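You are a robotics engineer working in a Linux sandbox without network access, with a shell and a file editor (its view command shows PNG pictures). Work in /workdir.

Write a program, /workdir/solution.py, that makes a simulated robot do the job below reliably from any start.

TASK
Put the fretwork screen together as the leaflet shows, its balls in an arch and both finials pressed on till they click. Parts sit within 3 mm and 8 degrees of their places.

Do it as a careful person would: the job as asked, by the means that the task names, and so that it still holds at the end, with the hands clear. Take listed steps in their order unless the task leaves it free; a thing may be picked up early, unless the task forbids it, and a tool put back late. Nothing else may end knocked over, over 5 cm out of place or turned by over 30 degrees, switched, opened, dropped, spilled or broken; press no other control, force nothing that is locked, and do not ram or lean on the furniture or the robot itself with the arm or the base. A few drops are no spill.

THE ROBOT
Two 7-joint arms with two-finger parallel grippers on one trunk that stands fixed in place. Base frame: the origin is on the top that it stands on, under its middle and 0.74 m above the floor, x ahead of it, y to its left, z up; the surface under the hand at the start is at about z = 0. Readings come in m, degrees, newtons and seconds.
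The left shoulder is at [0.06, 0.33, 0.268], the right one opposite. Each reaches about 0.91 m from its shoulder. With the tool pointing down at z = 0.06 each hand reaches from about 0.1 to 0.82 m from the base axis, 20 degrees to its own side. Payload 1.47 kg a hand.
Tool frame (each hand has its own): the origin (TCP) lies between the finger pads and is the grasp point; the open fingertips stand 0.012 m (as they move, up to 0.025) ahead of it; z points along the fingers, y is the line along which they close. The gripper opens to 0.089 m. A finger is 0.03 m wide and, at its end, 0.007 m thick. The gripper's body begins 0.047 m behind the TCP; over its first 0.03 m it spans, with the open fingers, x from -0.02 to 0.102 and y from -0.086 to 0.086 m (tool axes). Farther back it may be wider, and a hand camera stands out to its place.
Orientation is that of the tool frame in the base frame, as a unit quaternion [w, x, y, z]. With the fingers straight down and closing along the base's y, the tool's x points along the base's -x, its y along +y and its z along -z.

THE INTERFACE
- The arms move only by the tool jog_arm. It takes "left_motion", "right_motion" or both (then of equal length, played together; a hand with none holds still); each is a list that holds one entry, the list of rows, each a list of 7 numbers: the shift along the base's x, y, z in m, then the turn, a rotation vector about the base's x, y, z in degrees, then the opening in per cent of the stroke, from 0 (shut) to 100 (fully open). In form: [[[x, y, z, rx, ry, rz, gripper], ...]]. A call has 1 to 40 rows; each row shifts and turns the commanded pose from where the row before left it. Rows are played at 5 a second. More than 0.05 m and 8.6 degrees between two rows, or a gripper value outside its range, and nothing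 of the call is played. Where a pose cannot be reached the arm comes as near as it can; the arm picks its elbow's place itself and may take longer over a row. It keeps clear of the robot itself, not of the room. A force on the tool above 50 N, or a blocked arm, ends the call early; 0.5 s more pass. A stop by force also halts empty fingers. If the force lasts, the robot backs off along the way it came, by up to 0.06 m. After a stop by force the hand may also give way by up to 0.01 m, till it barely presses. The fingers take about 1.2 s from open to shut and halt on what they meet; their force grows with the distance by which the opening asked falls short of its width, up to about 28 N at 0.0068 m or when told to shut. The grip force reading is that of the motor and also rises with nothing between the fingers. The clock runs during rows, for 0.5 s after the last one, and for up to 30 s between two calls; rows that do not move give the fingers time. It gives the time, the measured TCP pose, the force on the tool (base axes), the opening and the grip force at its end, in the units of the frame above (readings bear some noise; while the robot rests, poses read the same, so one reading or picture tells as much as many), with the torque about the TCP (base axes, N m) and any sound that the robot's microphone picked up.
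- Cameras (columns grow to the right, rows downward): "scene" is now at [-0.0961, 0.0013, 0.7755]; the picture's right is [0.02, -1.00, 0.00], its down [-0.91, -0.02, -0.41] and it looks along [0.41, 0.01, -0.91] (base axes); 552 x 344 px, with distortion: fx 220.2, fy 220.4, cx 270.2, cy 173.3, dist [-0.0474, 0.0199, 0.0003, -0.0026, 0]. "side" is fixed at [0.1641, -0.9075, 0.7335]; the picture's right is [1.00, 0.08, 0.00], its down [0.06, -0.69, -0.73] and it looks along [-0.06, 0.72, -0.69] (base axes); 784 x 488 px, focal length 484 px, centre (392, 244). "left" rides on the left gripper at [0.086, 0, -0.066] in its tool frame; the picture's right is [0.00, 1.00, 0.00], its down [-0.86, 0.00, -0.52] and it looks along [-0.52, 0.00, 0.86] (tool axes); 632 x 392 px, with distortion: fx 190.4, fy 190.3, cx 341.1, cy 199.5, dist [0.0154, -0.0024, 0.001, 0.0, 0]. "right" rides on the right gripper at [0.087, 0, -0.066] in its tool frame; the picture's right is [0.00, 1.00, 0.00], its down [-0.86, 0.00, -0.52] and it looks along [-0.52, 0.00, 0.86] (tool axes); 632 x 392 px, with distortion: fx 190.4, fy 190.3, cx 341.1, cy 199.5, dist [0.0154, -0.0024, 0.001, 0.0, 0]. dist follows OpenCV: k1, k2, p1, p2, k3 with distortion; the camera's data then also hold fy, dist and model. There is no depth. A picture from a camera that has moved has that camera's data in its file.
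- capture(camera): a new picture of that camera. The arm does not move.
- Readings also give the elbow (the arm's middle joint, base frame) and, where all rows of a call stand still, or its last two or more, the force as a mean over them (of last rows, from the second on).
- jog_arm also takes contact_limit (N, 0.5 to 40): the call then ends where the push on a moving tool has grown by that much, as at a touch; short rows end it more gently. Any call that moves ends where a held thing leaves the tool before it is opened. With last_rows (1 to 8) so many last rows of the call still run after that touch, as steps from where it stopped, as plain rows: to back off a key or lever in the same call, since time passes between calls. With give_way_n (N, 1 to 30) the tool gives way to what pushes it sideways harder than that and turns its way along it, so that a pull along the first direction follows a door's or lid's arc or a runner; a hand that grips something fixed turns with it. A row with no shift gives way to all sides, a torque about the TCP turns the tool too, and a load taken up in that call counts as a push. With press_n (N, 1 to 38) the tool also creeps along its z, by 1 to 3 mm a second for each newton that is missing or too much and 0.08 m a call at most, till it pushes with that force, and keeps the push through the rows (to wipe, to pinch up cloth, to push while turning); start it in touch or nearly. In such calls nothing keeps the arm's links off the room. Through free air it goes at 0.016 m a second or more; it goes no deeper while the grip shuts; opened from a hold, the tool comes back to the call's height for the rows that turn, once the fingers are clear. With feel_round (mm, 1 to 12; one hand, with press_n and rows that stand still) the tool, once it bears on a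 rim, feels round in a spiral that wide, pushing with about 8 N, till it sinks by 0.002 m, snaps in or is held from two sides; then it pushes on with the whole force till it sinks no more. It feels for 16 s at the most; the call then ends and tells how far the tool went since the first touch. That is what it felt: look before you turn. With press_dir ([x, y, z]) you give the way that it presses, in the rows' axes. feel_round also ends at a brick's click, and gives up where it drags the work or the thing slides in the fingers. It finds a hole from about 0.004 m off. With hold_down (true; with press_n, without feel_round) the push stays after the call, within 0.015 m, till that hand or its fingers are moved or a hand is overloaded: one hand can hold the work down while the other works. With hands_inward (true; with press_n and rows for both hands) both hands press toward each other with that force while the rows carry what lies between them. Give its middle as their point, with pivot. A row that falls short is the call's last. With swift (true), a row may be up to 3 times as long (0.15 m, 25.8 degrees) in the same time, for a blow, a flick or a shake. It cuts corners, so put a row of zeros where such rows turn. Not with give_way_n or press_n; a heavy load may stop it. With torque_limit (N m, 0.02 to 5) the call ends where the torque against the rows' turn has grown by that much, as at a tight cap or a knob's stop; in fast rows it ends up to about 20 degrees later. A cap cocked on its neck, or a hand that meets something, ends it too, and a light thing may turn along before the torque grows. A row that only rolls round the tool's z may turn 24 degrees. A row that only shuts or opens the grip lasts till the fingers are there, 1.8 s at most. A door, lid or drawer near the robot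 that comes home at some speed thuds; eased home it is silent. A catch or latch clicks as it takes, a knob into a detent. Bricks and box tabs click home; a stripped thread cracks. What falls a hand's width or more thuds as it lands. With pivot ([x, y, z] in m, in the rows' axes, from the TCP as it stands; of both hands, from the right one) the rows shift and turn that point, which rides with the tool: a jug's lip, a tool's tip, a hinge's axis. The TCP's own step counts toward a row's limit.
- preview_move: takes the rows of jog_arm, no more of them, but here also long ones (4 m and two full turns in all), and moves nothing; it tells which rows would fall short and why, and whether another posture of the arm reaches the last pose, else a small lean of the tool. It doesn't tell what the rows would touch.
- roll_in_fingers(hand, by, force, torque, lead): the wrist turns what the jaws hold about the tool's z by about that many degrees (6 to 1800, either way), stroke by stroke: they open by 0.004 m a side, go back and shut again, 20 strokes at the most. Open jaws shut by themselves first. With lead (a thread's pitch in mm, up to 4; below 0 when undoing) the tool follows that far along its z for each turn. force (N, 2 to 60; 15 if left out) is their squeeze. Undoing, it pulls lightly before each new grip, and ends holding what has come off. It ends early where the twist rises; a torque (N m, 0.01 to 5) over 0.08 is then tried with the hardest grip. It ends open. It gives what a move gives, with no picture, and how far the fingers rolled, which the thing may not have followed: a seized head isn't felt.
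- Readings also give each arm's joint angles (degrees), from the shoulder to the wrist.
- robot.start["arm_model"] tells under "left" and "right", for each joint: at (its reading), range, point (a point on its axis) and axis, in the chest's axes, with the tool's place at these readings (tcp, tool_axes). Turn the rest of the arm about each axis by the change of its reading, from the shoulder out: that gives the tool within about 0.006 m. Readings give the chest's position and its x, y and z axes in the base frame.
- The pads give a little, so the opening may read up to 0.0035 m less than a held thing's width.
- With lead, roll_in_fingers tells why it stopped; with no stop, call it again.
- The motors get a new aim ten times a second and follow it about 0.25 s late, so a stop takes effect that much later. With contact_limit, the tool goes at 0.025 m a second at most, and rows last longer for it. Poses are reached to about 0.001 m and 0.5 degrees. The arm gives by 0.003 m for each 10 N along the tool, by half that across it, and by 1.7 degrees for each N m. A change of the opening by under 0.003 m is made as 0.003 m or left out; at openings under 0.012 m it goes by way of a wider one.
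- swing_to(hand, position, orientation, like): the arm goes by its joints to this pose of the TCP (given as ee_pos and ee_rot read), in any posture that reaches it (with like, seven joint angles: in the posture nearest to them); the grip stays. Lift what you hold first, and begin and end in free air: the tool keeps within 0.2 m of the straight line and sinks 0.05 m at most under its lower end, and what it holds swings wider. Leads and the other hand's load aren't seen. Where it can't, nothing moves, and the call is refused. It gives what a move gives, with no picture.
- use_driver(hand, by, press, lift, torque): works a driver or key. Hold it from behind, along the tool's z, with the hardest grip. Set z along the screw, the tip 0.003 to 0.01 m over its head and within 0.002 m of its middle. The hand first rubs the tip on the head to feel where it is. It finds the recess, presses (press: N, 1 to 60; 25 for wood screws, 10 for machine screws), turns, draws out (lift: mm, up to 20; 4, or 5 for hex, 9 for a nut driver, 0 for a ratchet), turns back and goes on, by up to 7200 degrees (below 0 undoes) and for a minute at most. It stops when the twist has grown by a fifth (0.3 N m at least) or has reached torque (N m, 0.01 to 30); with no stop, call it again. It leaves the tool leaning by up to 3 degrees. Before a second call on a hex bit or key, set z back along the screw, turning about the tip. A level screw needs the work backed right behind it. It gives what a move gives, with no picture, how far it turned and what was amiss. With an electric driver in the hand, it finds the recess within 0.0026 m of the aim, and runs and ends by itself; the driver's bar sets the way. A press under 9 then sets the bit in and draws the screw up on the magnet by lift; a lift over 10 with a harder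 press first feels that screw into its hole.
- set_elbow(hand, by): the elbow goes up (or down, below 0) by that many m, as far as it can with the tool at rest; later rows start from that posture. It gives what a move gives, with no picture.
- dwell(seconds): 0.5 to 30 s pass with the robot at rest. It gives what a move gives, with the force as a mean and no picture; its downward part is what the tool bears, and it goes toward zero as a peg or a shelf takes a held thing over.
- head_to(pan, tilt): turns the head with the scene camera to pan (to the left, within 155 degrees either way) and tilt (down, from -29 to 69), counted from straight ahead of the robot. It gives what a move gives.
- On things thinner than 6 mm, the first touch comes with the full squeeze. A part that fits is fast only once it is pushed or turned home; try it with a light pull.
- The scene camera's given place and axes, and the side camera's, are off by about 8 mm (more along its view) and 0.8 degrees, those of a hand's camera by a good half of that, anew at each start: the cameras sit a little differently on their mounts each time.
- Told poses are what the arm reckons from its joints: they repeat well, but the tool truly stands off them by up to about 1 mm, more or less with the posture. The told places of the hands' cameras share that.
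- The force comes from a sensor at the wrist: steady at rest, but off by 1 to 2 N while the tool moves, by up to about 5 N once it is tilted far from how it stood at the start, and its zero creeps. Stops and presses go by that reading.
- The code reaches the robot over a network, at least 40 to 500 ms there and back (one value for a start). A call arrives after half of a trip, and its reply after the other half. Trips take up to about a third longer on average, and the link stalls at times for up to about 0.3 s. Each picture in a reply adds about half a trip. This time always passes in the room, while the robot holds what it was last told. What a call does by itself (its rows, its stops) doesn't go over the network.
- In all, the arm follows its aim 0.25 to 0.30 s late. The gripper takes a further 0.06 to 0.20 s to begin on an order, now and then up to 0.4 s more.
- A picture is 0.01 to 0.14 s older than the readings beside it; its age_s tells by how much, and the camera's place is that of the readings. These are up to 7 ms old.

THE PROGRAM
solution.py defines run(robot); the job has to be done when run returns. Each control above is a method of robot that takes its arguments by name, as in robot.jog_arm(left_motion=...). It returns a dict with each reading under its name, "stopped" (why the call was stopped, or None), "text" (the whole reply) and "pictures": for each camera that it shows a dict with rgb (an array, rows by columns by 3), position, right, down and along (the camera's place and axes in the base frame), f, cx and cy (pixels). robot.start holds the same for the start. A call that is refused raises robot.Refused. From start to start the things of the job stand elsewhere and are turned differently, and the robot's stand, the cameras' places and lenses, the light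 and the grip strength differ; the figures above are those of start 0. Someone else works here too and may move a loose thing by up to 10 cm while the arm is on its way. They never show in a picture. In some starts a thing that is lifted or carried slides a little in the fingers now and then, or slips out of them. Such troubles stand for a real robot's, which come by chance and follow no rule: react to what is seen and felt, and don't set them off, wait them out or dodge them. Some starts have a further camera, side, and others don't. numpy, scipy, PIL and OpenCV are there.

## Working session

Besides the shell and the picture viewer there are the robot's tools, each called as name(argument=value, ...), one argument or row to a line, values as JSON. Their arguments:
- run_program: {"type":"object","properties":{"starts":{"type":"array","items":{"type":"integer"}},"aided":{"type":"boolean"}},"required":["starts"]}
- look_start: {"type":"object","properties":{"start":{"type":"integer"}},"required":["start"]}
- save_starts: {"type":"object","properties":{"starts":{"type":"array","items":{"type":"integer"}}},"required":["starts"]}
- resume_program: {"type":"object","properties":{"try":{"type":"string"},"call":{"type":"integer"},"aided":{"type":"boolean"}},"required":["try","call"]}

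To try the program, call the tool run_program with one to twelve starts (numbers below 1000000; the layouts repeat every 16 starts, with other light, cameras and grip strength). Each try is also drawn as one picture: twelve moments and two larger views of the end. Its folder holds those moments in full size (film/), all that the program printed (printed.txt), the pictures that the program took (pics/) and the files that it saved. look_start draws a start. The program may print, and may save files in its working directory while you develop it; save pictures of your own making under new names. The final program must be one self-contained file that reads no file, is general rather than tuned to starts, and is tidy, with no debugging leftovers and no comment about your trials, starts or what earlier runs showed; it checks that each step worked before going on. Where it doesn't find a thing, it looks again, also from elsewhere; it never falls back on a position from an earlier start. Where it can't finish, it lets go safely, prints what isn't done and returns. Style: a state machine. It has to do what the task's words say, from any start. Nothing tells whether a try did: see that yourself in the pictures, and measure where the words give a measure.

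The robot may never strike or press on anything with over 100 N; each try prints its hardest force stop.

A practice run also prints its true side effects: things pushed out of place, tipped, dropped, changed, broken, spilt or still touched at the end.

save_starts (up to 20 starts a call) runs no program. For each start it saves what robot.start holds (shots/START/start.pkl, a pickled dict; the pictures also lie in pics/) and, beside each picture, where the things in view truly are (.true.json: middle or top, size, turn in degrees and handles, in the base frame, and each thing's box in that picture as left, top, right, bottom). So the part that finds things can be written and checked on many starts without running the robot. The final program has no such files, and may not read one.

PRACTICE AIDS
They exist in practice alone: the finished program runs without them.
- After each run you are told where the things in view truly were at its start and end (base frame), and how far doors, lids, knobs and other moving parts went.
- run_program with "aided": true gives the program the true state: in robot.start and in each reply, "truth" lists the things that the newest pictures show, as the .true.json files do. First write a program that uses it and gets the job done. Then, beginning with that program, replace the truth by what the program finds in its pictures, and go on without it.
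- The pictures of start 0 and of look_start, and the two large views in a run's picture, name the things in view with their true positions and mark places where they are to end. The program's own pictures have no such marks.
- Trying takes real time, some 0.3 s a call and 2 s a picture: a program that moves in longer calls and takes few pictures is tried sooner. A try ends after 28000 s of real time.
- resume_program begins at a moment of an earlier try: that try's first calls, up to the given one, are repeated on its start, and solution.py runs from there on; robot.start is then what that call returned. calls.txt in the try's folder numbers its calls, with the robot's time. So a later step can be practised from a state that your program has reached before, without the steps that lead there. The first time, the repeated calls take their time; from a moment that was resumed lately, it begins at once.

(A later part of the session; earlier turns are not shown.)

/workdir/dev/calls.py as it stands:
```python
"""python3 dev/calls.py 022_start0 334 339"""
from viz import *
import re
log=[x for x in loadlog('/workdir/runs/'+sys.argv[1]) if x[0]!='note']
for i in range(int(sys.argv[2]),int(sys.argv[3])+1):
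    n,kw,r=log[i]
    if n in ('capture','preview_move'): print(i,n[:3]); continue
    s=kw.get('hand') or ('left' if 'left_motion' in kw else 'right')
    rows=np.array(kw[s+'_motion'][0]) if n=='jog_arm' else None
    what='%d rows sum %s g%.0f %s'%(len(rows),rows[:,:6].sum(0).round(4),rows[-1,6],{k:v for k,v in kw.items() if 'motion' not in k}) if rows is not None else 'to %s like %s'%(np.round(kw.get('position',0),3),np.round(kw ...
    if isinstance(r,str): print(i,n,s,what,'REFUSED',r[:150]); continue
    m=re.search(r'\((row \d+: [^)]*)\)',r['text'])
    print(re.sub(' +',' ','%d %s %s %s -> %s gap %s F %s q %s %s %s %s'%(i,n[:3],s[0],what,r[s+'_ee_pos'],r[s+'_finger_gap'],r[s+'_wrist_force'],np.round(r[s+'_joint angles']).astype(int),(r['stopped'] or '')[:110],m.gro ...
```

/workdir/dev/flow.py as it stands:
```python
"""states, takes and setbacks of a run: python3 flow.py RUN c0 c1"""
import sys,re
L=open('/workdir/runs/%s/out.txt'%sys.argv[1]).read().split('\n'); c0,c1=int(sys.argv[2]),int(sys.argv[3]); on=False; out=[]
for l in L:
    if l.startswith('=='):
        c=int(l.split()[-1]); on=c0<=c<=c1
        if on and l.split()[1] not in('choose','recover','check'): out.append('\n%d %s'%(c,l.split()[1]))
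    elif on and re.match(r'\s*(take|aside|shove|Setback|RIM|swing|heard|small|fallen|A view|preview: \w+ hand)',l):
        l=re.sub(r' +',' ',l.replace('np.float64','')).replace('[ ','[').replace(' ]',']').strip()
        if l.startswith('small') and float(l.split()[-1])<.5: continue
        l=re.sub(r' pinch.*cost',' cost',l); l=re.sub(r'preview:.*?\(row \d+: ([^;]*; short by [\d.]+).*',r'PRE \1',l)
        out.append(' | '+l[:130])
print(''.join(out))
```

```bash
cd /workdir; cat src/50_hand.py
```

```text
# ----------------------------------------------------------------------------- the robot

REST = np.array([-12, -47, 0, 55, 0, 50, 0])
LINE_OF_SIGHT = 11      # degrees from the fingers' direction to the middle of the picture's free part
GRUDGE = 120            # the cost of one failure


def rows_along(line):
    return [np.r_[b[:3, 3] - a[:3, 3], turn_between(a, b)] for a, b in zip(line, line[1:])]


def remounted(views, correction):
    """The views of a hand, given this correction to the told place of its camera."""
    for view in views:
        view.T = view.told @ correction
    return views


class Body:
    """The robot with its latest readings, its two hands and its head."""

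    def __init__(self, robot, bench):
        self.robot, self.readings = robot, dict(robot.start)
        self.hands = [Hand(self, side, bench) for side in ('left', 'right')]
        self.whites = {}
        self.snaps = 0          # how many have been heard

    def call(self, control, **arguments):
        reply = getattr(self.robot, control)(**arguments)
        self.readings.update(reply)
        self.snaps += any(sound in str(reply.get('heard')) for sound in ('snap', 'click'))
        if reply.get('heard'):  # DEV
            print('   heard', reply['heard'])  # DEV
        return reply

    def view(self, camera, picture=None, T=None):
        picture = picture or self.robot.capture(camera=camera)['pictures'][camera]
        view = View(picture, camera_pose(picture) if T is None else T, (8, 0.8) if T is None else (0.6, 0.1))
        view.hide(np.vstack([hand.spheres() for hand in self.hands]))
        known = self.whites.setdefault(camera, [])
        known.append(view.table_colour())
        view.balance(np.median([white for white, _ in sorted(known, key=lambda item: -item[1])[:len(known) // 2 + 1]], 0))
        return view


class Hand:
    """One arm with its gripper and camera."""

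    def __init__(self, body, side, bench):
        self.body, self.side, self.bench = body, side, bench
        self.arm = Arm(side, body.readings)
        self.opening = STROKE
        self.part = None                # what it holds
        self.hold = np.eye(4)           # the pose of that part in the tool frame
        self.first_hold = np.eye(4)     # and that pose as it was gripped
        self.pinch = None               # where on the part the fingers are
        self.rail = None                # the bottom rail as this hand has measured it
        self.attempt = None             # the pose at which it is trying to work
        self.failures = []              # such poses at which it went wrong
        self.way_out = None             # in a tight spot: the pose to draw back to, and the opening to let go with
        self.told_mount = inverse(self.T) @ camera_pose(body.readings['pictures'][side])
        self.correction = np.eye(4)     # from the camera's told place to its true one

    def reading(self, name):
        return np.array(self.body.readings[f'{self.side}_{name}'], float)

    @property
    def T(self):
        return pose(self.reading('ee_pos'), Rotation.from_quat(np.roll(self.reading('ee_rot'), -1)).as_matrix())

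    @property
    def posture(self):
        return self.reading('joint angles')

    @property
    def gap(self):
        return float(self.reading('finger_gap'))

    @property
    def mount(self):
        return self.told_mount @ self.correction

    @property
    def load(self):
        return None if self.part is None else moved_spheres(self.hold, self.part.shape.spheres())

    @property
    def bend(self):
        """The side to which the wrist has to stay bent; an empty hand is free."""
        return 0 if self.part is None else np.sign(self.posture[5])

    @property
    def other(self):
        return next(hand for hand in self.body.hands if hand is not self)

    def spheres(self):
        centres, radii = self.arm.spheres(self.posture, gripper_spheres(self.gap))
        return np.column_stack([centres[0], radii])

    def space(self):
        """Where the arm may go as it is, with what it holds."""
        tool = gripper_spheres(self.gap)
        tool = tool if self.part is None else np.vstack([tool, self.load])
        return Space(self.arm, tool, self.bench.solids(), self.other.spheres(), self.bend)

    def work_space(self, gap, without=(), extra=(), bend=0):
        """Where the bare arm may go with its fingers at a gap, once the other arm rests."""
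        centres, radii = self.other.arm.spheres(REST * self.other.arm.signs, gripper_spheres(STROKE))
        return Space(self.arm, gripper_spheres(gap), self.bench.solids(without) + list(extra),
                     np.column_stack([centres[0], radii]), bend or self.bend)

    def grudge(self, T):
        """The cost of trying again much as before."""
        return GRUDGE * sum(distance(T, bad) < 0.03 and np.linalg.norm(turn_between(T, bad)) < 35 for bad in self.failures)

    # --- moving

    def motion(self, rows):
        """Rows of shifts and turns as the robot takes them, with the fingers left as they are."""
        opening = float(np.clip(100 * self.opening / STROKE, 0, 100))
        return {f'{self.side}_motion': [[[*map(float, row), opening] for row in rows]]}

    def play(self, rows, **options):
        """Play rows of shifts and turns; returns why they were stopped, if they were."""
        for first in range(0, len(rows), 40):
            reply = self.body.call('jog_arm', **self.motion(rows[first:first + 40]), **options)
            if reply['stopped']:
                print('   stopped:', reply['stopped'], self.T[:3, 3].round(4), self.reading('wrist_force'))  # DEV
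                return reply['stopped']
        return None

    def jog(self, *poses, pace=0.03, settle=0, **options):
        """Move along straight lines through the poses, by pace a row at the most and with a halt at each corner."""
        rows = []
        for leg in zip([self.T, *poses], poses):
            rows += [np.zeros(6)] * bool(rows) + rows_along(line_through(leg, pace, min(8.0, 280 * pace)))
        return self.play(rows + [np.zeros(6)] * settle, **options)

    def would_follow(self, poses):
        """Whether the controller, which keeps the robot clear of itself, would jog through the poses."""
        reply = self.body.robot.preview_move(**self.motion(rows_along(line_through([self.T, *poses], 0.1, 45))[:40]))
        print('   preview:', reply['text'][:200]) if 'short' in reply['text'] or len(self.body.robot.log) < 60 else None  # DEV
        return f'{self.side} hand would fall short' not in reply

    def move(self, *poses, **options):
        """A jog through free air."""
        stop = self.jog(*poses, **options)
        if stop or distance(self.T, poses[-1]) > 0.008:
            raise Setback(f'the {self.side} hand did not get through: {stop or "it fell short"}')

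    def grip(self, opening):
        if abs(opening - self.opening) > 0.001:
            self.opening = opening
            self.play([np.zeros(6)] * 2)

    def swing(self, posture, space):
        """Go to a posture by the joints, planning anew if the arm strays; False if there is no way."""
        for _ in range(3):
            for step in space.route(self.posture, posture) or ():
                T = self.arm.tool(step)
                try:
                    reply = self.body.call('swing_to', hand=self.side, position=T[:3, 3].tolist(), like=step.tolist(),
                                           orientation=np.roll(Rotation.from_matrix(T[:3, :3]).as_quat(), 1).tolist())
                except self.body.robot.Refused:
                    print('   swing refused', step.round())  # DEV
                    return False
                if reply['stopped']:
                    raise Setback(f'the {self.side} arm was stopped: {reply["stopped"]}')
                if np.array_equal(step, posture):
                    return True
                if np.abs(self.posture - step).max() > 12:
                    break
            else:
                break
        return False

    def rest(self):
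        posture = REST * self.arm.signs
        for _ in range(3):
            if np.abs(self.posture - posture).max() < 15 or self.swing(posture, self.space()):
                return
            self.back_off()
        raise Setback(f'no clear way for the {self.side} arm to its rest')

    def draw_back(self):
        """Leave a tight spot by the way out that was noted on the way in."""
        if self.way_out:
            (T, opening), self.way_out = self.way_out, None
            if opening:
                self.grip(opening)
            if self.jog(T, pace=0.008, settle=1):
                raise Setback(f'the {self.side} hand was stopped as it drew back')

    def back_off(self, length=0.05):
        """Leave a tight spot by the straight way that is clearest."""
        space, back = self.space(), -self.T[:3, 2]
        ways = [back, Z, unit(back + Z), *unit(ring(6) + Z), *ring(6)]
        goals = [shifted(self.T, length * way) for way in ways]
        gaps = [space.tool_gaps(line_through([self.T, goal], 0.008)[1:]).mean() - 0.0005 * i
                + min(space.line_gap(self.posture, [self.T, goal], False), 0) for i, goal in enumerate(goals)]
        self.jog(goals[int(np.argmax(gaps))], pace=0.005, contact_limit=12)

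    def jog_cost(self, poses, line, space, approach):
        """The cost for the arm of a jog through the poses and on along a line; infinite if
        the joints cannot do it, and None if something is in the way that a higher jog may miss."""
        travel = self.arm.follow(self.posture, line_through([self.T, *poses], 0.024, 12))[0]
        if not np.all(self.arm.slack(travel) > 3) or np.abs(np.diff(travel, axis=0)).max() > 25:
            return np.inf
        gaps = space.gaps(travel, False)
        if gaps.min() <= min(0.004, gaps[0] - 0.001):
            return None
        onward = self.arm.follow(travel[-1], line_through(line))[0]
        if not np.all(self.arm.slack(onward) > 3) or approach.gaps(onward, False).min() <= 0:
            return np.inf
        return 0.6 * space.effort(travel[1:], travel[:-1]).sum() + approach.strain(onward, approach.gaps(onward, False)).max()

    def jog_way(self, line, space, approach):
        """The first clear jog to the start of a line that can then go on along it: (cost, poses) or None."""
        if np.linalg.norm(turn_between(self.T, line[0])) < 170:
            for poses in space.arches(self.T, line[0]):
                cost = self.jog_cost(poses, line, space, approach)
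                if cost is not None:
                    return (cost, poses) if np.isfinite(cost) else None
        return None

    def jog_to(self, line, space, approach):
        """Jog to the start of a line, low down if there is a load; False if there is no way."""
        jog = self.jog_way(line, space, approach)
        if not jog:
            return False
        low = self.part and distance(self.T, line[0]) > 0.1 and space.low_way(self.T, line[0])
        ways = [low] if low and (self.jog_cost(low, line, space, approach) or np.inf) < jog[0] + 150 else []
        for poses in ways + [jog[1]]:
            if self.would_follow(poses):
                self.move(*poses, pace=0.045 if self.part is None else 0.03, settle=1)
                return True
        return False

    def go(self, choices, approach=None, patience=6):
        """Go to the start of the best of some lines of poses, given as (cost, line); returns its index.

        approach is the space in which the line itself will be followed."""
        space, ways = self.space(), []
        approach = approach or space
        for tried, i in enumerate(np.argsort([cost for cost, _ in choices], kind='stable')[:60]):
            cost, line = choices[i]
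            if len(ways) > 2 and (tried >= patience or cost + 40 > min(way[0] for way in ways)):
                break
            jog = self.jog_way(line, space, approach)
            if jog:
                ways.append((cost + jog[0], i, None))
            if not jog or jog[0] > 150:
                postures = approach.postures_for(line, self.posture) or approach.postures_for(line, REST * self.arm.signs)
                ways += [(cost + effort + (80 if self.part is None else 200), i, posture) for effort, posture in postures[:2]]
        for _, i, posture in sorted(ways, key=lambda way: way[0])[:8]:
            line = choices[i][1]
            if self.jog_to(line, space, approach) if posture is None else space.gaps(posture)[0] > 0 and self.swing(posture, space):
                if len(line) == 1 or (approach.line_gap(self.posture, line, False) > -0.003 and self.would_follow(line[1:])):
                    return i
                self.failures.append(line[1])
        self.failures += [line[1] for _, line in choices if len(line) > 1]
        raise Setback(f'the {self.side} hand cannot get there')

    # --- looking

    def look(self):
        view = self.body.view(self.side, T=self.T @ self.mount)
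        view.tool, view.told = self.T, self.T @ self.told_mount
        return view

    def steady_look(self):
        self.play([np.zeros(6)])
        return self.look()

    def viewpoint(self, target, reach, yaw, tilt):
        """The tool pose whose camera sees the target from a distance, tilted from straight down towards yaw."""
        R = tool_axes(yaw, tilt - LINE_OF_SIGHT)
        sight = np.sin(np.radians(tilt)) * heading(yaw) - np.cos(np.radians(tilt)) * Z
        return pose(target - reach * sight - R @ self.mount[:3, 3], R)

    def look_at(self, target, reach, yaw, tilt):
        """Take a picture of a point from as near the wished viewpoint as the arm gets with a free line of sight."""
        space = self.space()
        options = [(abs(a) + 3 * abs(b) + 400 * (r - 1), self.viewpoint(target, reach * r, yaw + a, tilt + b))
                   for a in range(-180, 180, 20) for b in (0, -15, 15) for r in (1, 1.2, 1.45)]
        poses = np.array([T for _, T in options])
        eyes = (poses @ self.mount)[:, :3, 3]
        screens = [solid for solid in self.bench.screens() + COLUMNS if solid.distances(target) > 0.004]
        usable = (space.tool_gaps(poses) > 0.015) & ~hidden(target, eyes, screens)
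        self.go([(3 * cost, [T]) for (cost, T), good in zip(options, usable) if good], patience=3)
        return self.steady_look()
```

```bash
cd /workdir; for r in runs/033_start7[03456] runs/033_start6[09] runs/032_start6[1-4]; do awk '/^== press/{printf "\n"} /pressing/{printf "%s/%s ", $2, $NF} /heard snap/{printf "SNAP "}' $r/out.txt | cut -c1-200; done; grep -c "heard snap" runs/03[0-3]_*/out.txt | awk -F: '$2!=2'; cat src/60_bench.py | sed -n 1,215p
```

```text
0.2104/1.3] 0.2102/3.8] 0.2100/6.7] 0.2095/] SNAP 0.2089/11.1] 
0.2103/1.1] 0.2101/4.9] 0.2099/9.8] 0.2098/12.3] 0.2096/17.9] SNAP 0.2088/19.9] 


0.2102/1.] 0.2100/4.1] 0.2100/7.2] 0.2098/11.1] 0.2097/14.3] 0.2092/] SNAP 0.2087/19.5] 
0.2103/1.3] 0.2100/4.9] SNAP 0.2088/8.2] 

0.2104/0.7] 0.2103/3.1] 0.2102/5.9] 0.2100/9.1] 0.2099/12.1] 0.2099/14.5] 0.2094/15.9] SNAP 0.2090/18.9] 
0.2104/0.7] 0.2102/4.5] 0.2099/9.3] 0.2097/12.] SNAP 0.2089/15.5] 

0.2104/0.8] 0.2102/3.4] 0.2100/6.9] SNAP 0.2090/8.5] 
0.2105/0.7] 0.2103/4.6] 0.2100/9.7] 0.2099/12.3] SNAP 0.2090/14.8] 

0.2103/1.6] 0.2102/4.4] 0.2100/7.8] 0.2099/] 0.2098/14.1] 0.2096/15.4] SNAP 0.2088/18.9] 
0.2103/2.3] 0.2101/6.1] 0.2099/11.2] 0.2096/13.6] SNAP 0.2086/16.9] 

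0.2099/0.7] 0.2097/3.5] 0.2095/] 0.2092/9.9] 0.2090/11.2] SNAP 0.2083/14.3] 
0.2104/] 0.2102/4.9] 0.2098/9.9] SNAP 0.2089/13.3] 

0.2096/0.7] 0.2095/2.8] 0.2093/6.4] 0.2091/9.4] SNAP 0.2085/11.7] 
0.2104/1.2] 0.2101/4.8] 0.2096/9.5] SNAP 0.2090/10.3] 

0.2104/1.3] 0.2102/4.5] 0.2100/8.1] 0.2100/12.1] 0.2099/15.1] 0.2093/] SNAP 0.2089/20.2] 
0.2105/1.5] 0.2103/5.5] 0.2100/10.5] 0.2098/13.5] SNAP 0.2087/17.2] 

0.2101/0.8] 0.2098/3.3] 0.2096/6.8] 0.2093/9.4] SNAP 0.2088/10.8] 
0.2102/0.7] 0.2100/3.5] 0.2097/7.2] SNAP 0.2086/7.7] 

0.2107/1.2] 0.2106/] 0.2107/5.1] 0.2104/7.5] SNAP 0.2094/8.8] 
0.2107/1.4] 0.2105/4.6] 0.2099/9.1] 0.2098/11.3] SNAP 0.2088/14.9] 

0.2105/1.6] 0.2103/4.3] 0.2102/7.8] 0.2101/11.5] 0.2097/14.5] 0.2092/15.9] SNAP 0.2089/20.2] 
0.2104/1.3] 0.2102/4.5] 0.2100/7.7] 0.2098/11.3] 0.2094/] 0.2093/15.8] SNAP 0.2088/19.8] 
runs/030_start51/out.txt:0
runs/031_start59/out.txt:0
runs/032_start60/out.txt:0
runs/032_start65/out.txt:0
runs/033_start65/out.txt:1
runs/033_start71/out.txt:0
runs/033_start72/out.txt:0


# ----------------------------------------------------------------------------- what is on the table

TALLEST_PART = 0.19
LEAFLET_HEIGHT = 0.265
UPRIGHTS = (*SHOULDERS, 'post')
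SMALL_PARTS = ('ball', 'finial')
LONG_PARTS = (*UPRIGHTS, 'top rail')
PART_KINDS = (*LONG_PARTS, *SMALL_PARTS)
FLAT_THINGS = ('board', 'block', 'jig', 'bottom rail', 'top rail')
CONVINCING = 0.55       # the least quality of a fit that counts as seeing a thing


class Thing:
    """A part or a fixture; seat is where on the screen it has been set in."""

    def __init__(self, kind, T, quality=1.0):
        self.kind, self.T, self.quality, self.seat = kind, T, quality, None
        self.stays_in_reach = False     # known to be within reach when the screen stands

    @property
    def shape(self):
        return SHAPES[self.kind]

    @property
    def middle(self):
        return apply(self.T, self.shape.middle)

    @property
    def tilt(self):
        tilt = angle(self.T[:3, 2], Z)
        return min(tilt, 180 - tilt) if self.kind in ('ball', 'top rail') else tilt

    @property
    def stands_in_hole(self):
        return self.kind in UPRIGHTS and self.tilt < 20

    def solids(self):
        return self.shape.solids(self.T, 0.006 if self.kind == 'leaflet' else 0.0)


class Seat:
    """A part's place on the screen; entry is how far above it the part first meets what takes it."""

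    def __init__(self, step, kind, x, height, entry):
        self.step, self.kind, self.entry = step, kind, entry
        self.place = pose((x / 1000, 0, height))
        self.part = None
        self.home = False       # whether that part needs no more pressing

    def receive(self, part, clicked=False):
        self.part, part.seat, self.home = part, self, clicked or self.kind != 'finial'


def leaflet_seats():
    """The leaflet's steps: spindles in an arch, posts, balls, top rail, finials."""
    arch = ('low spindle', 'middle spindle', 'high spindle', 'middle spindle', 'low spindle')
    return ([Seat(0, kind, x, 0.007, TENON) for kind, x in zip(arch, SPINDLE_HOLES)]
            + [Seat(1, 'post', x, 0.007, TENON) for x in POST_HOLES]
            + [Seat(2, 'ball', x, 0.007 + SHOULDERS[kind] / 1000, 0.157 - SHOULDERS[kind] / 1000) for kind, x in zip(arch, SPINDLE_HOLES)]
            + [Seat(3, 'top rail', 0, 0.151, 0.032)]
            + [Seat(4, 'finial', x, 0.169, 0.014) for x in POST_HOLES])


class Bench:
    """What is known of the table and of the things on it."""

    def __init__(self):
        self.edges = []         # of the table: (pose, is a wall, margin)
        self.things = []
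        self.seats = leaflet_seats()
        self.surveyed = False
        self.vacated = []       # places from which parts have had to be moved aside

    def of_kind(self, *kinds):
        return [thing for thing in self.things if thing.kind in kinds]

    def loose(self, *kinds):
        return [thing for thing in self.of_kind(*kinds) if thing.seat is None]

    def wanted(self, *kinds):
        """The kind of each part that the screen still lacks and whose place is not known."""
        return [kind for kind in kinds for _ in range(sum(seat.kind == kind for seat in self.seats) - len(self.of_kind(kind)))]

    def neighbours(self, part):
        """The other parts that lie close beside one."""
        spheres = moved_spheres(part.T, part.shape.spheres())
        return [other for other in self.loose(*PART_KINDS) if other is not part and not other.stands_in_hole
                and clearance(spheres[None, :, :3], spheres[:, 3], other.solids())[0] < 0.02]

    def put(self, kind, T):
        """Note the pose of a thing of which there is only one."""
        self.things = [thing for thing in self.things if thing.kind != kind] + [Thing(kind, T)]

    @property
    def rail(self):
        return self.of_kind('bottom rail')[0]

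    def room(self):
        """The table, the walls and the mast; low down, fingers may feel their way a little past the table's edge."""
        walls = [Solid(edge @ pose((0.25 + back - margin, 0, 1 + foot)), (0.5, 4, 2))
                 for edge, wall, margin in self.edges if wall for back, foot in ((0, 0.09), (0.015, -0.2))]
        return [slab((-0.3, -1.2, -0.2), (1.0, 1.2, 0))] + walls + MAST

    def brinks(self):
        """Where no part should be pushed: past the table's edges and in among the robot's columns."""
        return ([Solid(edge @ pose(X * 0.25), (0.5, 4, 4)) for edge, _, _ in self.edges]
                + [slab((-0.5, -0.33, 0), (0.09, 0.33, 1)), slab((-0.5, -1, 0), (0, 1, 1))]
                + [Solid(pose(column.T[:3, 3] * [1, 1, 0]), radius=0.11) for column in COLUMNS[::2]])

    def screens(self, without=()):
        """What can stand in the way of a look."""
        return MAST + [solid for thing in self.things if thing not in without and thing.kind != 'peg' for solid in thing.solids()]

    def solids(self, without=()):
        """What can stand in the way of a move."""
        if self.surveyed:
            return self.room() + [solid for thing in self.things if thing not in without for solid in thing.solids()]
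        leaflets = [solid for thing in self.of_kind('leaflet') for solid in thing.shape.solids(thing.T, 0.03)]
        return self.room() + [slab((0.05, -1, 0), (0.7, 1, TALLEST_PART))] + (leaflets or [slab((0.4, -1, 0), (0.7, 1, LEAFLET_HEIGHT + 0.01))])

    def finished_screen(self):
        return [solid for seat in self.seats for solid in SHAPES[seat.kind].solids(self.rail.T @ seat.place)]

    def is_behind_screen(self, part):
        """Whether a part lies between the robot and the place of the screen."""
        along, across, _ = apply(inverse(self.rail.T), part.middle)
        return abs(along) < 0.2 and across > 0

    def has_fallen_by_screen(self, part):
        return part.kind in UPRIGHTS and not part.stands_in_hole and self.covers(self.rail, part.middle, 0.15)

    def covers(self, thing, points, margin=0.0):
        """Which points lie over or under a flat thing."""
        return np.any([solid.distances(points * [1, 1, 0] + Z * solid.T[2, 3]) < margin for solid in thing.solids()], 0)

    def ground(self, near=(0.3, 0), radius=0.9, step=0.004):
        """Points on the table, and on the flat things on it, round a place."""
        points = lattice((-0.17, 0.65, step), (-0.9, 0.9, step), 0).reshape(-1, 3)
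        points = points[np.linalg.norm(points[:, :2] - near[:2], axis=1) < radius]
        for edge, _, _ in self.edges:
            points = points[apply(inverse(edge), points)[:, 0] < 0.01]
        for thing in sorted(self.of_kind(*FLAT_THINGS), key=lambda thing: thing.middle[2]):
            points[self.covers(thing, points), 2] = thing.middle[2] + thing.shape.high[2] / 2
        return points

    # --- reading pictures

    def fit(self, thing, views, shift=3.0, T=None, shape=None):
        """Fit a thing that lies about, or another pose or shape in its stead; it may be off by shift mm."""
        T, shape = thing.T if T is None else T, shape or thing.shape
        if thing.kind in SMALL_PARTS:
            spread, pivot = (shift, shift, 1.5, 8, 8, 8), None
        elif thing.stands_in_hole:
            spread, pivot = (shift, shift, 0.5, 0.5, 0.5, 6), T[:3, 3]
        elif thing.kind in UPRIGHTS or abs(T[2, 3]) > 0.002:
            spread, pivot = (shift, shift, 3, 4, 4, 4), None
        else:
            spread, pivot = (shift, shift, 0.3, 0.1, 0.1, 0.5 * shift), None
        return Fit(shape, T, views, spread, 0.0013 * shift, self.screens([thing]), pivot)

    def find_plank(self, kind, views, near=(0.3, 0), radius=0.9):
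        """Look for the top rail, the board or the block, flat on the table."""
        shape, best = SHAPES[kind], None
        others = [thing for thing in self.things if thing.kind != kind]
        covered = [solid for thing in others for solid in thing.shape.solids(thing.T, 0.002) if thing.kind not in ('jig', 'peg')]
        for score, T in plank_poses(views, shape.colour, shape.high, 2, covered, near, radius):
            thing = Thing(kind, T)
            fit = self.fit(thing, witnesses(views, thing.middle + 0.015 * Z, self.screens(self.of_kind(*UPRIGHTS, kind)), 5), 7)
            print(f'   {kind} {score:.2f} q{fit.quality:.2f} {fit.T[:2, 3].round(3)}')  # DEV
            if score > 0.3 and fit.quality > (0.6 if kind == 'top rail' else 0.3) and (best is None or score + fit.quality > best[0]):
                best = (score + fit.quality, fit.T)
        if best:
            self.put(kind, best[1])

    def find_block(self, views):
        """The full block lies under the middle of the uprights, along their rows."""
        places = np.array([thing.T[:2, 3] for thing in self.loose(*UPRIGHTS) if thing.stands_in_hole])
        if len(places) > 3:
            along = np.linalg.svd(places - places.mean(0))[2][0]
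            self.put('block', axis_pose((*places.mean(0), 0), Z, (*along, 0)))
            self.find_plank('block', views, places.mean(0), 0.012)

    def find_pegs(self, views):
        """The board may lie either way round; its pegs tell which."""
        for board in self.of_kind('board'):
            ways = [apply(board.T @ flat_pose(0, 0, 0, yaw), np.array(PEGS) / 1000) for yaw in (0, 180)]
            places = max(ways, key=lambda way: sightings(views, SHAPES['peg'], [Z], way + 0.005 * Z).sum())
            self.things = [thing for thing in self.things if thing.kind != 'peg'] + [Thing('peg', pose(place)) for place in places]

    def find_uprights(self, views, near=(0.3, 0), radius=0.9):
        """Look for the spindles and posts that are wanted, standing in the block."""
        kinds = self.wanted(*UPRIGHTS)
        places = self.ground(near, radius) * [1, 1, 0]
        for thing in self.of_kind(*UPRIGHTS, 'leaflet', 'bottom rail'):
            places = places[~self.covers(thing, places, 0.015)]
        found = [Thing('high spindle', pose(place + 0.007 * Z))
                 for place in upright_places(views, places, len(kinds), self.screens(self.of_kind('block')))]
        self.things += found
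        for shift in (6, 3):
            fits = [self.upright_fits(thing, views, shift) for thing in found]
            costs = np.array([[-fit[kind].quality for kind in kinds] for fit in fits]).reshape(len(found), len(kinds))
            for i, j in zip(*linear_sum_assignment(costs)):
                found[i].kind, found[i].T, found[i].quality = kinds[j], fits[i][kinds[j]].T, -costs[i, j]
        for thing, fit in zip(found, fits):  # DEV
            print('   upright', thing.kind, thing.T[:2, 3].round(4), [round(f.quality, 2) for f in fit.values()], round(yaw_of(thing.T) % 90))  # DEV
        self.things = [thing for thing in self.things if thing not in found or thing.quality > 0.45]

    def upright_fits(self, thing, views, shift):
        views = witnesses(views, thing.middle, MAST, 6)
        fits = {kind: self.fit(thing, views, shift, shape=SHAPES[kind]) for kind in SHOULDERS}
        posts = [self.fit(thing, views, shift, thing.T @ flat_pose(0, 0, 0, yaw), SHAPES['post']) for yaw in (0, 22, 45, 68)]
        return {**fits, 'post': max(posts, key=lambda fit: fit.quality)}
```

```bash
cd /workdir/dev; python3 flow.py 033_start72 350 600 | cut -c1-250 | head -60; grep -n "LETGO" ../runs/033_start72/out.txt; grep -A20 "end" ../runs/033_start72/printed.txt | tail -30 | cut -c1-200
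```

```text
351 fetch | take post left lean 0 cost 59 opening 0.050 z [-0. -0. -1.] yaw -63 q [2. -42. -18. 155. -13. 66. -69.]
362 place | Setback: the post has left the fingers
367 search | fallen post [0.3632 0.2862 0.0133] 90.0 0.7 | fallen post [0.3634 0.2861 0.0138] 90.0 0.7 | fallen post [0.3534 0.2774 0.0139] 90.0 0.51 | fallen post [0.375 0.3037 0.0243] 89.9 0.32 | small ball [0.2785 0.1756 0.0177] 65 0.94
380 fetch | take post left lean 90 cost 551 opening 0.050 z [0. -0. -1.] yaw 41 q [-36. 20. 47. 125. 159. -44. -115.]
391 place | Setback: the left hand cannot get there
393 place | Setback: the left hand cannot get there
395 place | Setback: the left hand cannot get there
397 put_aside | aside post [0.297 0.229 0.014] -> [0.343 0.222 0.014]
407 search | fallen post [0.4101 0.2791 0.0136] 89.9 0.7 | fallen post [0.4145 0.2743 0.0313] 90.0 0.36 | fallen post [0.4112 0.2597 0.0732] 137.4 0.1
420 fetch | take post left lean 90 cost 665 opening 0.050 z [0. -0. -1.] yaw -139 q [-30. 28. 43. 114. 155. -48. 68.]
431 place | Setback: the left hand cannot get there
433 place | Setback: the left hand cannot get there
435 place | Setback: the left hand cannot get there
437 put_aside | aside post [0.344 0.222 0.014] -> [0.343 0.263 0.014]
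448 search
462 fetch | take post left lean 0 cost 96 opening 0.034 z [-0. -0.01 -1.] yaw 147 q [-51. -36. 4. 146. 3. 70. 99.] | Setback: the post is no longer where it was
469 search | fallen post [0.43 0.3647 0.0268] 112.7 0.49 | fallen post [0.371 0.341 0.0564] 50.5 0.3
484 search
496 fetch | take post left lean 15 cost 147 opening 0.034 z [-0.22 0.12 -0.97] yaw -29 q [-45. -30. 10. 141. -8. 74. -63.]
507 put_aside | aside post [0.25 0.547 0.007] -> [0.25 0.547 0.007] | Setback: the left hand cannot get there
509 put_aside | aside post [0.25 0.547 0.007] -> [0.25 0.547 0.007] | Setback: the left hand cannot get there
511 put_aside | aside post [0.25 0.547 0.007] -> [0.25 0.547 0.007] | Setback: the left hand cannot get there
513 put_aside | aside post [0.25 0.547 0.007] -> [0.25 0.547 0.007] | Setback: the left hand cannot get there
515 put_aside | aside post [0.25 0.547 0.007] -> [0.25 0.547 0.007] | Setback: the left hand cannot get there
517 put_aside | aside post [0.25 0.547 0.007] -> [0.25 0.547 0.007] | Setback: the left hand cannot get there
517 finish
55:   LETGO ball [0.286 0.166 0.025]
127:   LETGO low spindle [ 0.199 -0.03   0.082]
204:   LETGO post [0.289 0.214 0.055]
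```

```bash
cd /workdir; grep -n -A14 "call 391$" runs/033_start72/out.txt | cut -c1-300; grep -n -A8 "call 507$" runs/033_start72/out.txt | cut -c1-300; cat dev/whygo.py; cd dev; python3 calls.py 033_start72 388 398 | cut -c1-250;  python3 calls.py 033_start72 504 524 | cut -c1-250
```

```text
223:== place ('post', -0.155) clock 685.0 cpu 115 call 391
224-Setback: the left hand cannot get there
225:== recover ('post', -0.155) clock 685.0 cpu 116 call 391
226-== place ('post', -0.155) clock 690.7 cpu 116 call 393
227-Setback: the left hand cannot get there
228-== recover ('post', -0.155) clock 690.7 cpu 117 call 393
229-== place ('post', -0.155) clock 696.4 cpu 118 call 395
230-Setback: the left hand cannot get there
231-== recover ('post', -0.155) clock 696.4 cpu 119 call 395
232-== put_aside ('post', -0.155) clock 701.9 cpu 119 call 397
233-   aside post [0.297 0.229 0.014] -> [0.343 0.222 0.014]
234-   set post cost 37 drop 0.000 tool z [-0.01 -0.   -1.  ] x [ 0.76  0.65 -0.01] q [ -36.   31.   51.  114.  149.  -50. -107.]
235-   hold post q0.39  q0.39 n109 gap 0.0281 moved [-0.2 -0.2 -0.2] turned [-0.1 -1.   0.3]
236-   stopped: stopped in row 5 (left hand): the force on the tool changed by as much as was asked; the commanded pose now lies on the row's line, as far along as the tool got [0.4421 0.3076 0.029 ] [-0.4 -1.1 -0.2]
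237-   touch: short 0.0026 force [-0.4 -1.1 -0.2]
238-   lowered: short 0.0006 lateral [0.1 0.1] force [-0.4 -1.1 -0.2]
239-   hold post q0.37  q0.37 n110 gap 0.0281 moved [ 0.4 -0.  -0.1] turned [0.  0.5 0. ]
303:== put_aside None clock 879.3 cpu 133 call 507
304-   aside post [0.25  0.547 0.007] -> [0.25  0.547 0.007]
305-Setback: the left hand cannot get there
306:== recover None clock 879.3 cpu 133 call 507
307-== put_aside None clock 883.9 cpu 133 call 509
308-   aside post [0.25  0.547 0.007] -> [0.25  0.547 0.007]
309-Setback: the left hand cannot get there
310-== recover None clock 883.9 cpu 133 call 509
311-== put_aside None clock 888.3 cpu 133 call 511
312-   aside post [0.25  0.547 0.007] -> [0.25  0.547 0.007]
313-Setback: the left hand cannot get there
314-== recover None clock 888.3 cpu 133 call 511
"""python3 whygo.py RUN CALL : replay choose+fetch offline and tell why go fails"""
from state import *
import sys
S=build.load()
job=at(S,sys.argv[1],int(sys.argv[2]))
for p in job.bench.loose('top rail',*S.SMALL_PARTS): p.stays_in_reach=True
print(job.choose().__name__, job.part.kind, job.part.middle.round(3), job.hand.side, job.seat and job.seat.kind, 'q',job.hand.posture.round(), job.hand.T[:3,3].round(3))
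hand,part,P=job.hand,job.part,job.plan
hand.body.readings[hand.side+'_finger_gap']=P.ways[0].opening
space=hand.space(); approach=hand.work_space(P.ways[0].opening,[part],bend=P.bend)
print('start gap',space.gaps(hand.posture).round(4),'bend',P.bend)
for w in P.ways:
    jog=hand.jog_way(w.line,space,approach); ps=(approach.postures_for(w.line,hand.posture) or approach.postures_for(w.line,S.REST*hand.arm.signs))[:2]
    print(round(w.cost),w.opening,w.line[1][:3,2].round(2),round(S.yaw_of(w.line[1])),'jog',jog and round(jog[0]),[(round(e),q.round().astype(int).tolist(),space.gaps(q)[0].round(4),space.route(hand.posture,q) is not None) for e,q in ps])
388 cap
389 jog l 2 rows sum [0. 0.001 0.0002 -0.3374 0.0942 -0.3376] g56 {} -> [0.3958, 0.314, 0.0283] gap 0.05 F [-0.3, -0.9, -0.5] q [-29 27 41 126 150 -37 -106] 
390 jog l 2 rows sum [0. 0. 0. 0. 0. 0.] g0 {} -> [0.3957, 0.3138, 0.0291] gap 0.0281 F [-0.3, -0.9, -0.7] q [-29 27 41 126 150 -37 -106] 
391 jog l 9 rows sum [0. 0. 0.035 0. 0. 0. ] g0 {'contact_limit': 14.0} -> [0.3948, 0.3141, 0.0638] gap 0.0281 F [-0.3, -0.8, -1.3] q [-34 23 46 125 155 -41 -110] 
392 jog l 4 rows sum [0. 0. 0. 0. 0. 0.] g0 {} -> [0.3948, 0.3141, 0.0638] gap 0.0281 F [0.0, -0.8, -1.5] q [-34 23 46 125 155 -41 -110] 
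393 jog l 10 rows sum [0.0002 -0. 0.05 0. 0. 0. ] g0 {'contact_limit': 12} -> [0.3953, 0.3143, 0.1144] gap 0.0281 F [-0.4, -0.6, -1.4] q [-41 18 52 123 162 -48 -117] 
394 jog l 4 rows sum [0. 0. 0. 0. 0. 0.] g0 {} -> [0.3952, 0.3144, 0.1142] gap 0.0281 F [-0.4, -0.7, -1.4] q [-41 18 52 123 161 -48 -117] 
395 jog l 10 rows sum [0.0002 -0. 0.05 0. 0. 0. ] g0 {'contact_limit': 12} -> [0.3954, 0.3145, 0.1639] gap 0.0281 F [-0.2, -0.9, -1.4] q [-46 12 55 119 168 -55 -124] 
396 jog l 4 rows sum [0. 0. 0. 0. 0. 0.] g0 {} -> [0.3952, 0.3145, 0.1637] gap 0.0281 F [-0.1, -1.0, -1.2] q [-46 12 55 119 168 -55 -124] 
397 jog l 10 rows sum [0.0002 -0. 0.05 0. 0. 0. ] g0 {'contact_limit': 12} -> [0.3951, 0.3145, 0.2141] gap 0.0281 F [0.0, -0.8, -1.5] q [-49 7 57 114 173 -62 -129] 
398 swi l to [0.442 0.308 0.089] like [-35. 30. 50. 114. 150. -50. -107.] -> [0.4423, 0.3082, 0.0886] gap 0.0281 F [-0.4, -0.7, -1.3] q [-36 31 51 114 149 -50 -107] 
504 cap
505 jog l 2 rows sum [0.0005 -0.0006 0.0001 -0.0502 0.2915 -0.6642] g38 {} -> [0.259, 0.5423, 0.1851] gap 0.034 F [-0.3, -1.0, -0.5] q [-45 -30 7 152 -12 63 -65] 
506 jog l 2 rows sum [0. 0. 0. 0. 0. 0.] g0 {} -> [0.259, 0.5423, 0.1851] gap 0.0121 F [-0.1, -1.1, -0.4] q [-45 -30 7 152 -12 63 -65] 
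507 jog l 9 rows sum [0. 0. 0.035 0. 0. 0. ] g0 {'contact_limit': 14.0} -> [0.2588, 0.5423, 0.2205] gap 0.0121 F [-0.1, -1.1, -1.4] q [-44 -32 7 147 -11 70 -67] 
508 jog l 4 rows sum [0. 0. 0. 0. 0. 0.] g0 {} -> [0.2588, 0.5423, 0.2203] gap 0.0121 F [0.1, -1.1, -1.4] q [-44 -32 7 147 -11 70 -67] 
509 jog l 10 rows sum [-0.025 0.0433 0. 0. 0. 0. ] g0 {'contact_limit': 12} -> [0.2334, 0.5861, 0.2205] gap 0.0121 F [-0.1, -1.0, -1.4] q [-49 -30 2 146 -14 67 -73] 
510 jog l 4 rows sum [0. 0. 0. 0. 0. 0.] g0 {} -> [0.2336, 0.5857, 0.2205] gap 0.0121 F [-0.1, -1.1, -1.4] q [-49 -30 3 146 -14 67 -73] 
511 jog l 10 rows sum [-0.0177 0.0306 0.0354 0. 0. 0. ] g0 {'contact_limit': 12} -> [0.2157, 0.6164, 0.2556] gap 0.0121 F [-0.2, -1.1, -1.3] q [-50 -29 -1 140 -16 71 -78] 
512 jog l 4 rows sum [0. 0. 0. 0. 0. 0.] g0 {} -> [0.2158, 0.6163, 0.2555] gap 0.0121 F [0.0, -0.9, -1.2] q [-50 -29 -1 140 -16 71 -78] 
513 jog l 10 rows sum [0.0107 -0.0068 0.0484 0. 0. 0. ] g0 {'contact_limit': 12} -> [0.2272, 0.6094, 0.3029] gap 0.0121 F [-0.1, -1.0, -1.3] q [-49 -29 0 133 -15 79 -78] 
514 jog l 4 rows sum [0. 0. 0. 0. 0. 0.] g0 {} -> [0.2271, 0.6094, 0.3036] gap 0.0121 F [0.0, -1.0, -1.3] q [-49 -29 0 132 -15 79 -78] 
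515 jog l 10 rows sum [0.0107 -0.0068 0.0484 0. 0. 0. ] g0 {'contact_limit': 12} -> [0.2375, 0.6021, 0.3513] gap 0.0121 F [-0.2, -1.2, -1.4] q [-50 -28 2 124 -13 87 -79] 
516 jog l 4 rows sum [0. 0. 0. 0. 0. 0.] g0 {} -> [0.2374, 0.6023, 0.3512] gap 0.0121 F [-0.2, -1.2, -1.5] q [-50 -28 2 124 -13 87 -79] 
517 jog l 10 rows sum [0.0107 -0.0068 0.0484 0. 0. 0. ] g0 {'contact_limit': 12} -> [0.2488, 0.595, 0.399] gap 0.0121 F [0.0, -1.0, -1.4] q [-48 -26 4 114 -13 95 -79] 
518 jog l 40 rows sum [0. 0. -0.1995 0. 0. 0. ] g0 {'contact_limit': 3} -> [0.2487, 0.5954, 0.1991] gap 0.0121 F [-0.4, -0.9, -1.0] q [-48 -24 2 146 -15 62 -71] 
519 jog l 40 rows sum [0. 0. -0.1995 0. 0. 0. ] g0 {'contact_limit': 3} -> [0.2488, 0.5959, 0.1851] gap 0.0121 F [-0.4, -1.0, 0.0] q [-48 -23 2 147 -16 60 -70] stopped in row 5 (left hand): the force on the tool changed by as much as was asked; the c
520 jog l 2 rows sum [0. 0. 0. 0. 0. 0.] g29 {} -> [0.2488, 0.5959, 0.185] gap 0.0259 F [-0.1, -1.0, -0.5] q [-48 -23 2 147 -16 60 -70] 
521 jog l 9 rows sum [0.0128 -0.0083 0.0581 0. 0. 0. ] g29 {} -> [0.262, 0.5872, 0.2441] gap 0.0259 F [-0.2, -1.1, -0.8] q [-46 -26 3 140 -14 71 -71] 
522 swi l to [0.421 0.445 0.708] like [-17. -37. 2. 97. -7. 60. -35.] -> [0.4203, 0.4451, 0.7087] gap 0.0259 F [0.3, -1.1, -1.2] q [-16 -37 1 97 -8 60 -35] 
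523 swi l to [0.022 0.338 1.051] like [12. -47. 0. 55. 0. 50. 0.] -> [0.0246, 0.3375, 1.0516] gap 0.0259 F [-1.1, -1.9, -1.7] q [12 -47 0 55 0 50 0] Traceback (most recent call last):
  File "/workdir/dev/calls.py", line 6, in <module>
    n,kw,r=log[i]
           ~~~^^^
IndexError: list index out of range
```

```bash
cd /workdir; sed -n 95,293p src/10_arm.py
```

```text
            spread = np.arccos((axis_turns('y', -q4) @ UPPER_ARM + FOREARM)[:, 2] / np.hypot(seen6[:, 0], seen6[:, 2]))
        for bend, s in itertools.product((1, -1), repeat=2):
            q6 = np.arctan2(-seen6[:, 0], seen6[:, 2]) + bend * spread
            R5 = R6 @ axis_turns('y', -q6)
            seen5 = np.einsum('nji,nj->ni', R5, wrist)
            q5 = np.arctan2(seen5[:, 1], -seen5[:, 0])
            R3 = R5 @ axis_turns('z', -q5) @ axis_turns('y', -q4)
            found.append(np.column_stack([np.arctan2(s * R3[:, 1, 2], s * R3[:, 0, 2]), s * np.arccos(np.clip(R3[:, 2, 2], -1, 1)),
                                          np.arctan2(s * R3[:, 2, 1], -s * R3[:, 2, 0]), q4, q5, q6, q7]))
        q = (np.degrees(np.vstack(found)) * self.signs - self.limits[:, 0]) % 360 + self.limits[:, 0]
        return q[self.slack(q) > 3]

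    def follow(self, postures, line):
        """Postures along a line of poses when the joints move as little as they can, as in a jog.

        Returns (starts, poses, 7), with NaN where the line is lost."""
        q, path = np.array(np.atleast_2d(postures), float), []
        for T in line:
            for _ in range(3):
                origins, axes = self.frames(q)
                pivots = np.stack([axes[:, i, :, 1 if i % 2 else 2] for i in range(7)], 1) * self.signs[:, None]
                J = np.concatenate([np.cross(pivots, origins[:, 6:] - origins), pivots], 2)
                miss = np.hstack([T[:3, 3] - origins[:, 6], 0.5 * np.cross(axes[:, 6], T[:3, :3], axis=-2).sum(-1)])
                step = J @ np.linalg.solve(np.swapaxes(J, 1, 2) @ J + 1e-6 * np.eye(6), miss[..., None])
                q = q + np.degrees(np.clip(step[..., 0], -0.2, 0.2))
            path.append(np.where(np.abs(miss).max(1, keepdims=True) < 1e-3, q, np.nan))
        return np.stack(path, 1)

    def spheres(self, postures, tool):
        origins, axes = self.frames(postures)
        groups = self.links + [tool]
        centres = [origins[:, None, i] + s[:, :3] @ np.swapaxes(axes[:, i], 1, 2) for i, s in enumerate(groups)]
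        return np.concatenate(centres, 1), np.concatenate([s[:, 3] for s in groups])

    def own_gap(self, centres, radii):
        """Least gap between links of this arm that can meet."""
        link = np.r_[self.link_of, np.full(len(radii) - len(self.link_of), 6)]
        clear_of_wrist = np.arange(len(radii)) >= len(self.link_of) - 1
        pairs = ((link == 0, link >= 3), ((link == 1) | (link == 2), link >= 5), (link == 3, clear_of_wrist))
        return np.min([sphere_gap(centres[:, a], radii[a], centres[:, b], radii[b]) for a, b in pairs], 0)


def lazy_route(costs, is_clear, verdicts, tries=60):
    """The cheapest clear way from node 0 to node 1, or None; a leg is checked only where it would be used."""
    for (i, j), clear in verdicts.items():
        costs[i, j] *= clear
    for _ in range(tries):
        reach, before = dijkstra(costs, indices=0, return_predecessors=True)
        if not np.isfinite(reach[1]):
            break
        way = [1]
        while way[0]:
            way.insert(0, before[way[0]])
        for i, j in zip(way, way[1:]):
            if (i, j) not in verdicts:
                verdicts[i, j] = verdicts[j, i] = is_clear(i, j)
            if not verdicts[i, j]:
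                costs[i, j] = costs[j, i] = 0
                break
        else:
            return way
    return None


class Space:
    """Where one arm may go, given its tool's shape, the obstacles and the other arm.

    bend: the side to which the wrist has to stay bent, since a swing with a load cannot take it across."""
    LINK_MARGIN = 0.006
    TRAVEL_MARGIN = 0.012
    WEIGHTS = np.array([1.0, 1.0, 1.0, 1.0, 0.7, 0.7, 0.5])

    def __init__(self, arm, tool, solids, other, bend):
        self.arm, self.tool, self.solids, self.other, self.bend = arm, tool, solids, other, bend
        self.random = np.random.default_rng(0)

    def tool_gaps(self, poses):
        poses = np.asarray(poses)
        centres = self.tool[:, :3] @ np.swapaxes(poses[:, :3, :3], 1, 2) + poses[:, None, :3, 3]
        return clearance(centres, self.tool[:, 3], self.solids + COLUMNS)

    def gaps(self, postures, with_tool=True):
        """Clearance of each posture; that of the tool from the room may be left out."""
        centres, radii = self.arm.spheres(postures, self.tool)
        moving = slice(len(self.arm.links[0]), len(radii) if with_tool else len(self.arm.link_of))
        grown = radii + self.LINK_MARGIN * (np.arange(len(radii)) < len(self.arm.link_of))
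        gaps = np.minimum(clearance(centres[:, moving], grown[moving], self.solids), self.arm.own_gap(centres, radii) - self.LINK_MARGIN)
        if self.bend:
            gaps = np.minimum(gaps, 0.002 * (self.bend * np.atleast_2d(postures)[:, 5] - 22))
        low, high = centres.min((0, 1)) - 0.16, centres.max((0, 1)) + 0.16
        near = self.other[np.all((self.other[:, :3] > low) & (self.other[:, :3] < high), 1)]
        if len(near):
            gaps = np.minimum(gaps, sphere_gap(centres, grown, near[:, :3], near[:, 3]) - self.LINK_MARGIN)
        return gaps

    def effort(self, a, b):
        return np.linalg.norm((a - b) * self.WEIGHTS, axis=-1)

    def line_gap(self, posture, poses, with_tool=True):
        """Clearance of a jog through the poses; below zero too if a joint would run out."""
        path = self.arm.follow(posture, line_through(poses))[0]
        if not np.all(self.arm.slack(path) > 1):
            return -1.0
        return float(self.gaps(path, with_tool).min())

    def postures_for(self, poses, near):
        """Postures for the first pose from which a jog leads through the others, and their costs."""
        line = line_through(poses[::-1], 0.025, 10)
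        ends = self.arm.postures(line[0])
        if len(ends):
            gaps = self.gaps(ends, False)
            ends = ends[gaps > 0]
            ends = ends[np.argsort(self.strain(ends, gaps[gaps > 0]) + self.effort(ends, near))[:60:4]]
        if len(ends):
            paths = self.arm.follow(ends, line)
            paths = paths[np.all(self.arm.slack(paths) > 3, 1)]
            if len(paths):
                flat = paths.reshape(-1, 7)
                gaps = self.gaps(flat, False)
                strain = np.where(gaps > 0, self.strain(flat, gaps), np.inf).reshape(len(paths), -1).max(1)
                costs = strain + self.effort(paths[:, -1], near)
                return [(costs[i], paths[i, -1]) for i in np.argsort(costs) if np.isfinite(costs[i])]
        return []

    def strain(self, postures, gaps):
        """What speaks against a posture, in degrees of joint travel that it is worth to avoid it."""
        if not len(postures):
            return np.zeros(0)
        return (6000 * np.maximum(0.025 - gaps, 0) + 4 * np.maximum(15 - self.arm.slack(postures), 0)
                + 1500 * self.arm.droop(postures) + 4 * np.maximum(45 - postures[:, 3], 0))

    def tool_is_clear(self, poses, ends):
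        """Whether the tool has room at each pose; margins shrink towards the ends of its way."""
        need = [gap - 0.001 + 0.15 * np.linalg.norm(poses[:, :3, 3] - T[:3, 3], axis=1) for T, gap in ends]
        return self.tool_gaps(poses) >= np.minimum(np.min(need, 0), self.TRAVEL_MARGIN)

    def arches(self, here, there):
        """Clear ways for the tool, as poses to pass: straight if it can, then higher and higher."""
        ends = list(zip((here, there), self.tool_gaps([here, there])))
        for lift, bulge in ((None, 0), (0, 0), (0.04, 0), (0.09, 0), (0.15, 0), (0.04, 0.08), (0.15, 0.08), (0.23, 0.04)):
            via = []
            if lift is not None:
                via = [shifted(T, Z * (max(here[2, 3], there[2, 3]) + lift - T[2, 3])) for T in (here, there)]
                via.insert(1, shifted(between(*via, 0.5), X * bulge))
            if self.tool_is_clear(line_through([here, *via, there], 0.012, 6), ends).all():
                yield via + [there]

    def low_way(self, here, there):
        """A way that takes a load round things rather than high over them, or None."""
        ends = list(zip((here, there), self.tool_gaps([here, there])))
        low, high = sorted((here[2, 3], there[2, 3]))
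        nodes = np.array([shifted(T, aside + Z * (height - T[2, 3])) for T in (here, there) for height in (low + 0.03, high, high + 0.09)
                          for aside in (0 * X, *(0.07 * ring(12)), *(0.14 * ring(12)))])
        nodes = np.concatenate([[here, there], nodes[self.tool_is_clear(nodes, ends)]])
        places, rises = nodes[:, :3, 3], nodes[:, 2, 3] - low
        costs = np.linalg.norm(places[:, None] - places, axis=-1) * (1 + 8 * (rises[:, None] + rises)) + 0.05
        way = lazy_route(costs, lambda i, j: self.tool_is_clear(line_through(nodes[[i, j]], 0.012, 6), ends).all(), {}, 400)
        return way and list(nodes[way[1:]])

    def margins(self, postures, ends):
        """The clearance that postures need on a route; it shrinks towards the route's ends."""
        return np.minimum(np.min([gap - 0.001 + 0.0004 * self.effort(postures, end) for end, gap in ends], 0), self.TRAVEL_MARGIN)

    def swing_is_clear(self, a, b, ends):
        """Whether the joints can go straight from a to b."""
        path = np.linspace(a, b, int(np.abs(b - a).sum() / 5) + 3)
        return all(np.all(self.gaps(postures) >= self.margins(postures, ends)) for postures in (path[2::5], path))

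    def retreats(self, posture):
        """Postures on the straight ways of the tool up and back from one."""
        T = self.arm.tool(posture)
        return np.vstack([self.arm.follow(posture, line_through([T, shifted(T, 0.24 * way)], 0.03))[0, 2::2]
                          for way in (Z, -T[:3, 2], unit(Z + X))])

    def route(self, start, goal):
        """Postures to swing through, found on a roadmap that grows as needed."""
        nodes, verdicts = np.array([start, goal], float), {}
        ends = list(zip(nodes, self.gaps(nodes)))
        for spread in (0, 12, 25, 45, 70):
            if spread:
                more = start + self.random.uniform(0, 1, (80, 1)) * (goal - start) + self.random.normal(0, spread, (80, 7))
                more = more[self.arm.droop(more) == 0]
                more = np.vstack([more, self.retreats(start), self.retreats(goal)]) if spread == 12 else more
                more = more[self.arm.slack(more) > 4]
                nodes = np.vstack([nodes, more[self.gaps(more) > self.margins(more, ends)]]) if len(more) else nodes
            way = lazy_route(self.effort(nodes[:, None], nodes[None]) + 25,
                             lambda i, j: self.swing_is_clear(nodes[i], nodes[j], ends), verdicts)
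            if way:
                return [q for i, j in zip(way, way[1:]) for q in self.gentle_steps(nodes[i], nodes[j])]
        return None

    def gentle_steps(self, a, b):
        """Split a swing till the tool stays near the straight line and a load turns little, as the controller demands."""
        track, axes = (frames[:, 6] for frames in self.arm.frames(np.linspace(a, b, 12)))
        stray = np.linalg.norm(track - np.linspace(track[0], track[-1], 12), axis=1).max()
        twist = np.linalg.norm(turn_between(axes[:-1], axes[1:]), axis=1).sum() if self.bend else 0
        if stray < 0.14 and twist < 120 and track[:, 2].min() > min(track[0, 2], track[-1, 2]) - 0.035:
            return [b]
        return self.gentle_steps(a, (a + b) / 2) + self.gentle_steps((a + b) / 2, b)
```

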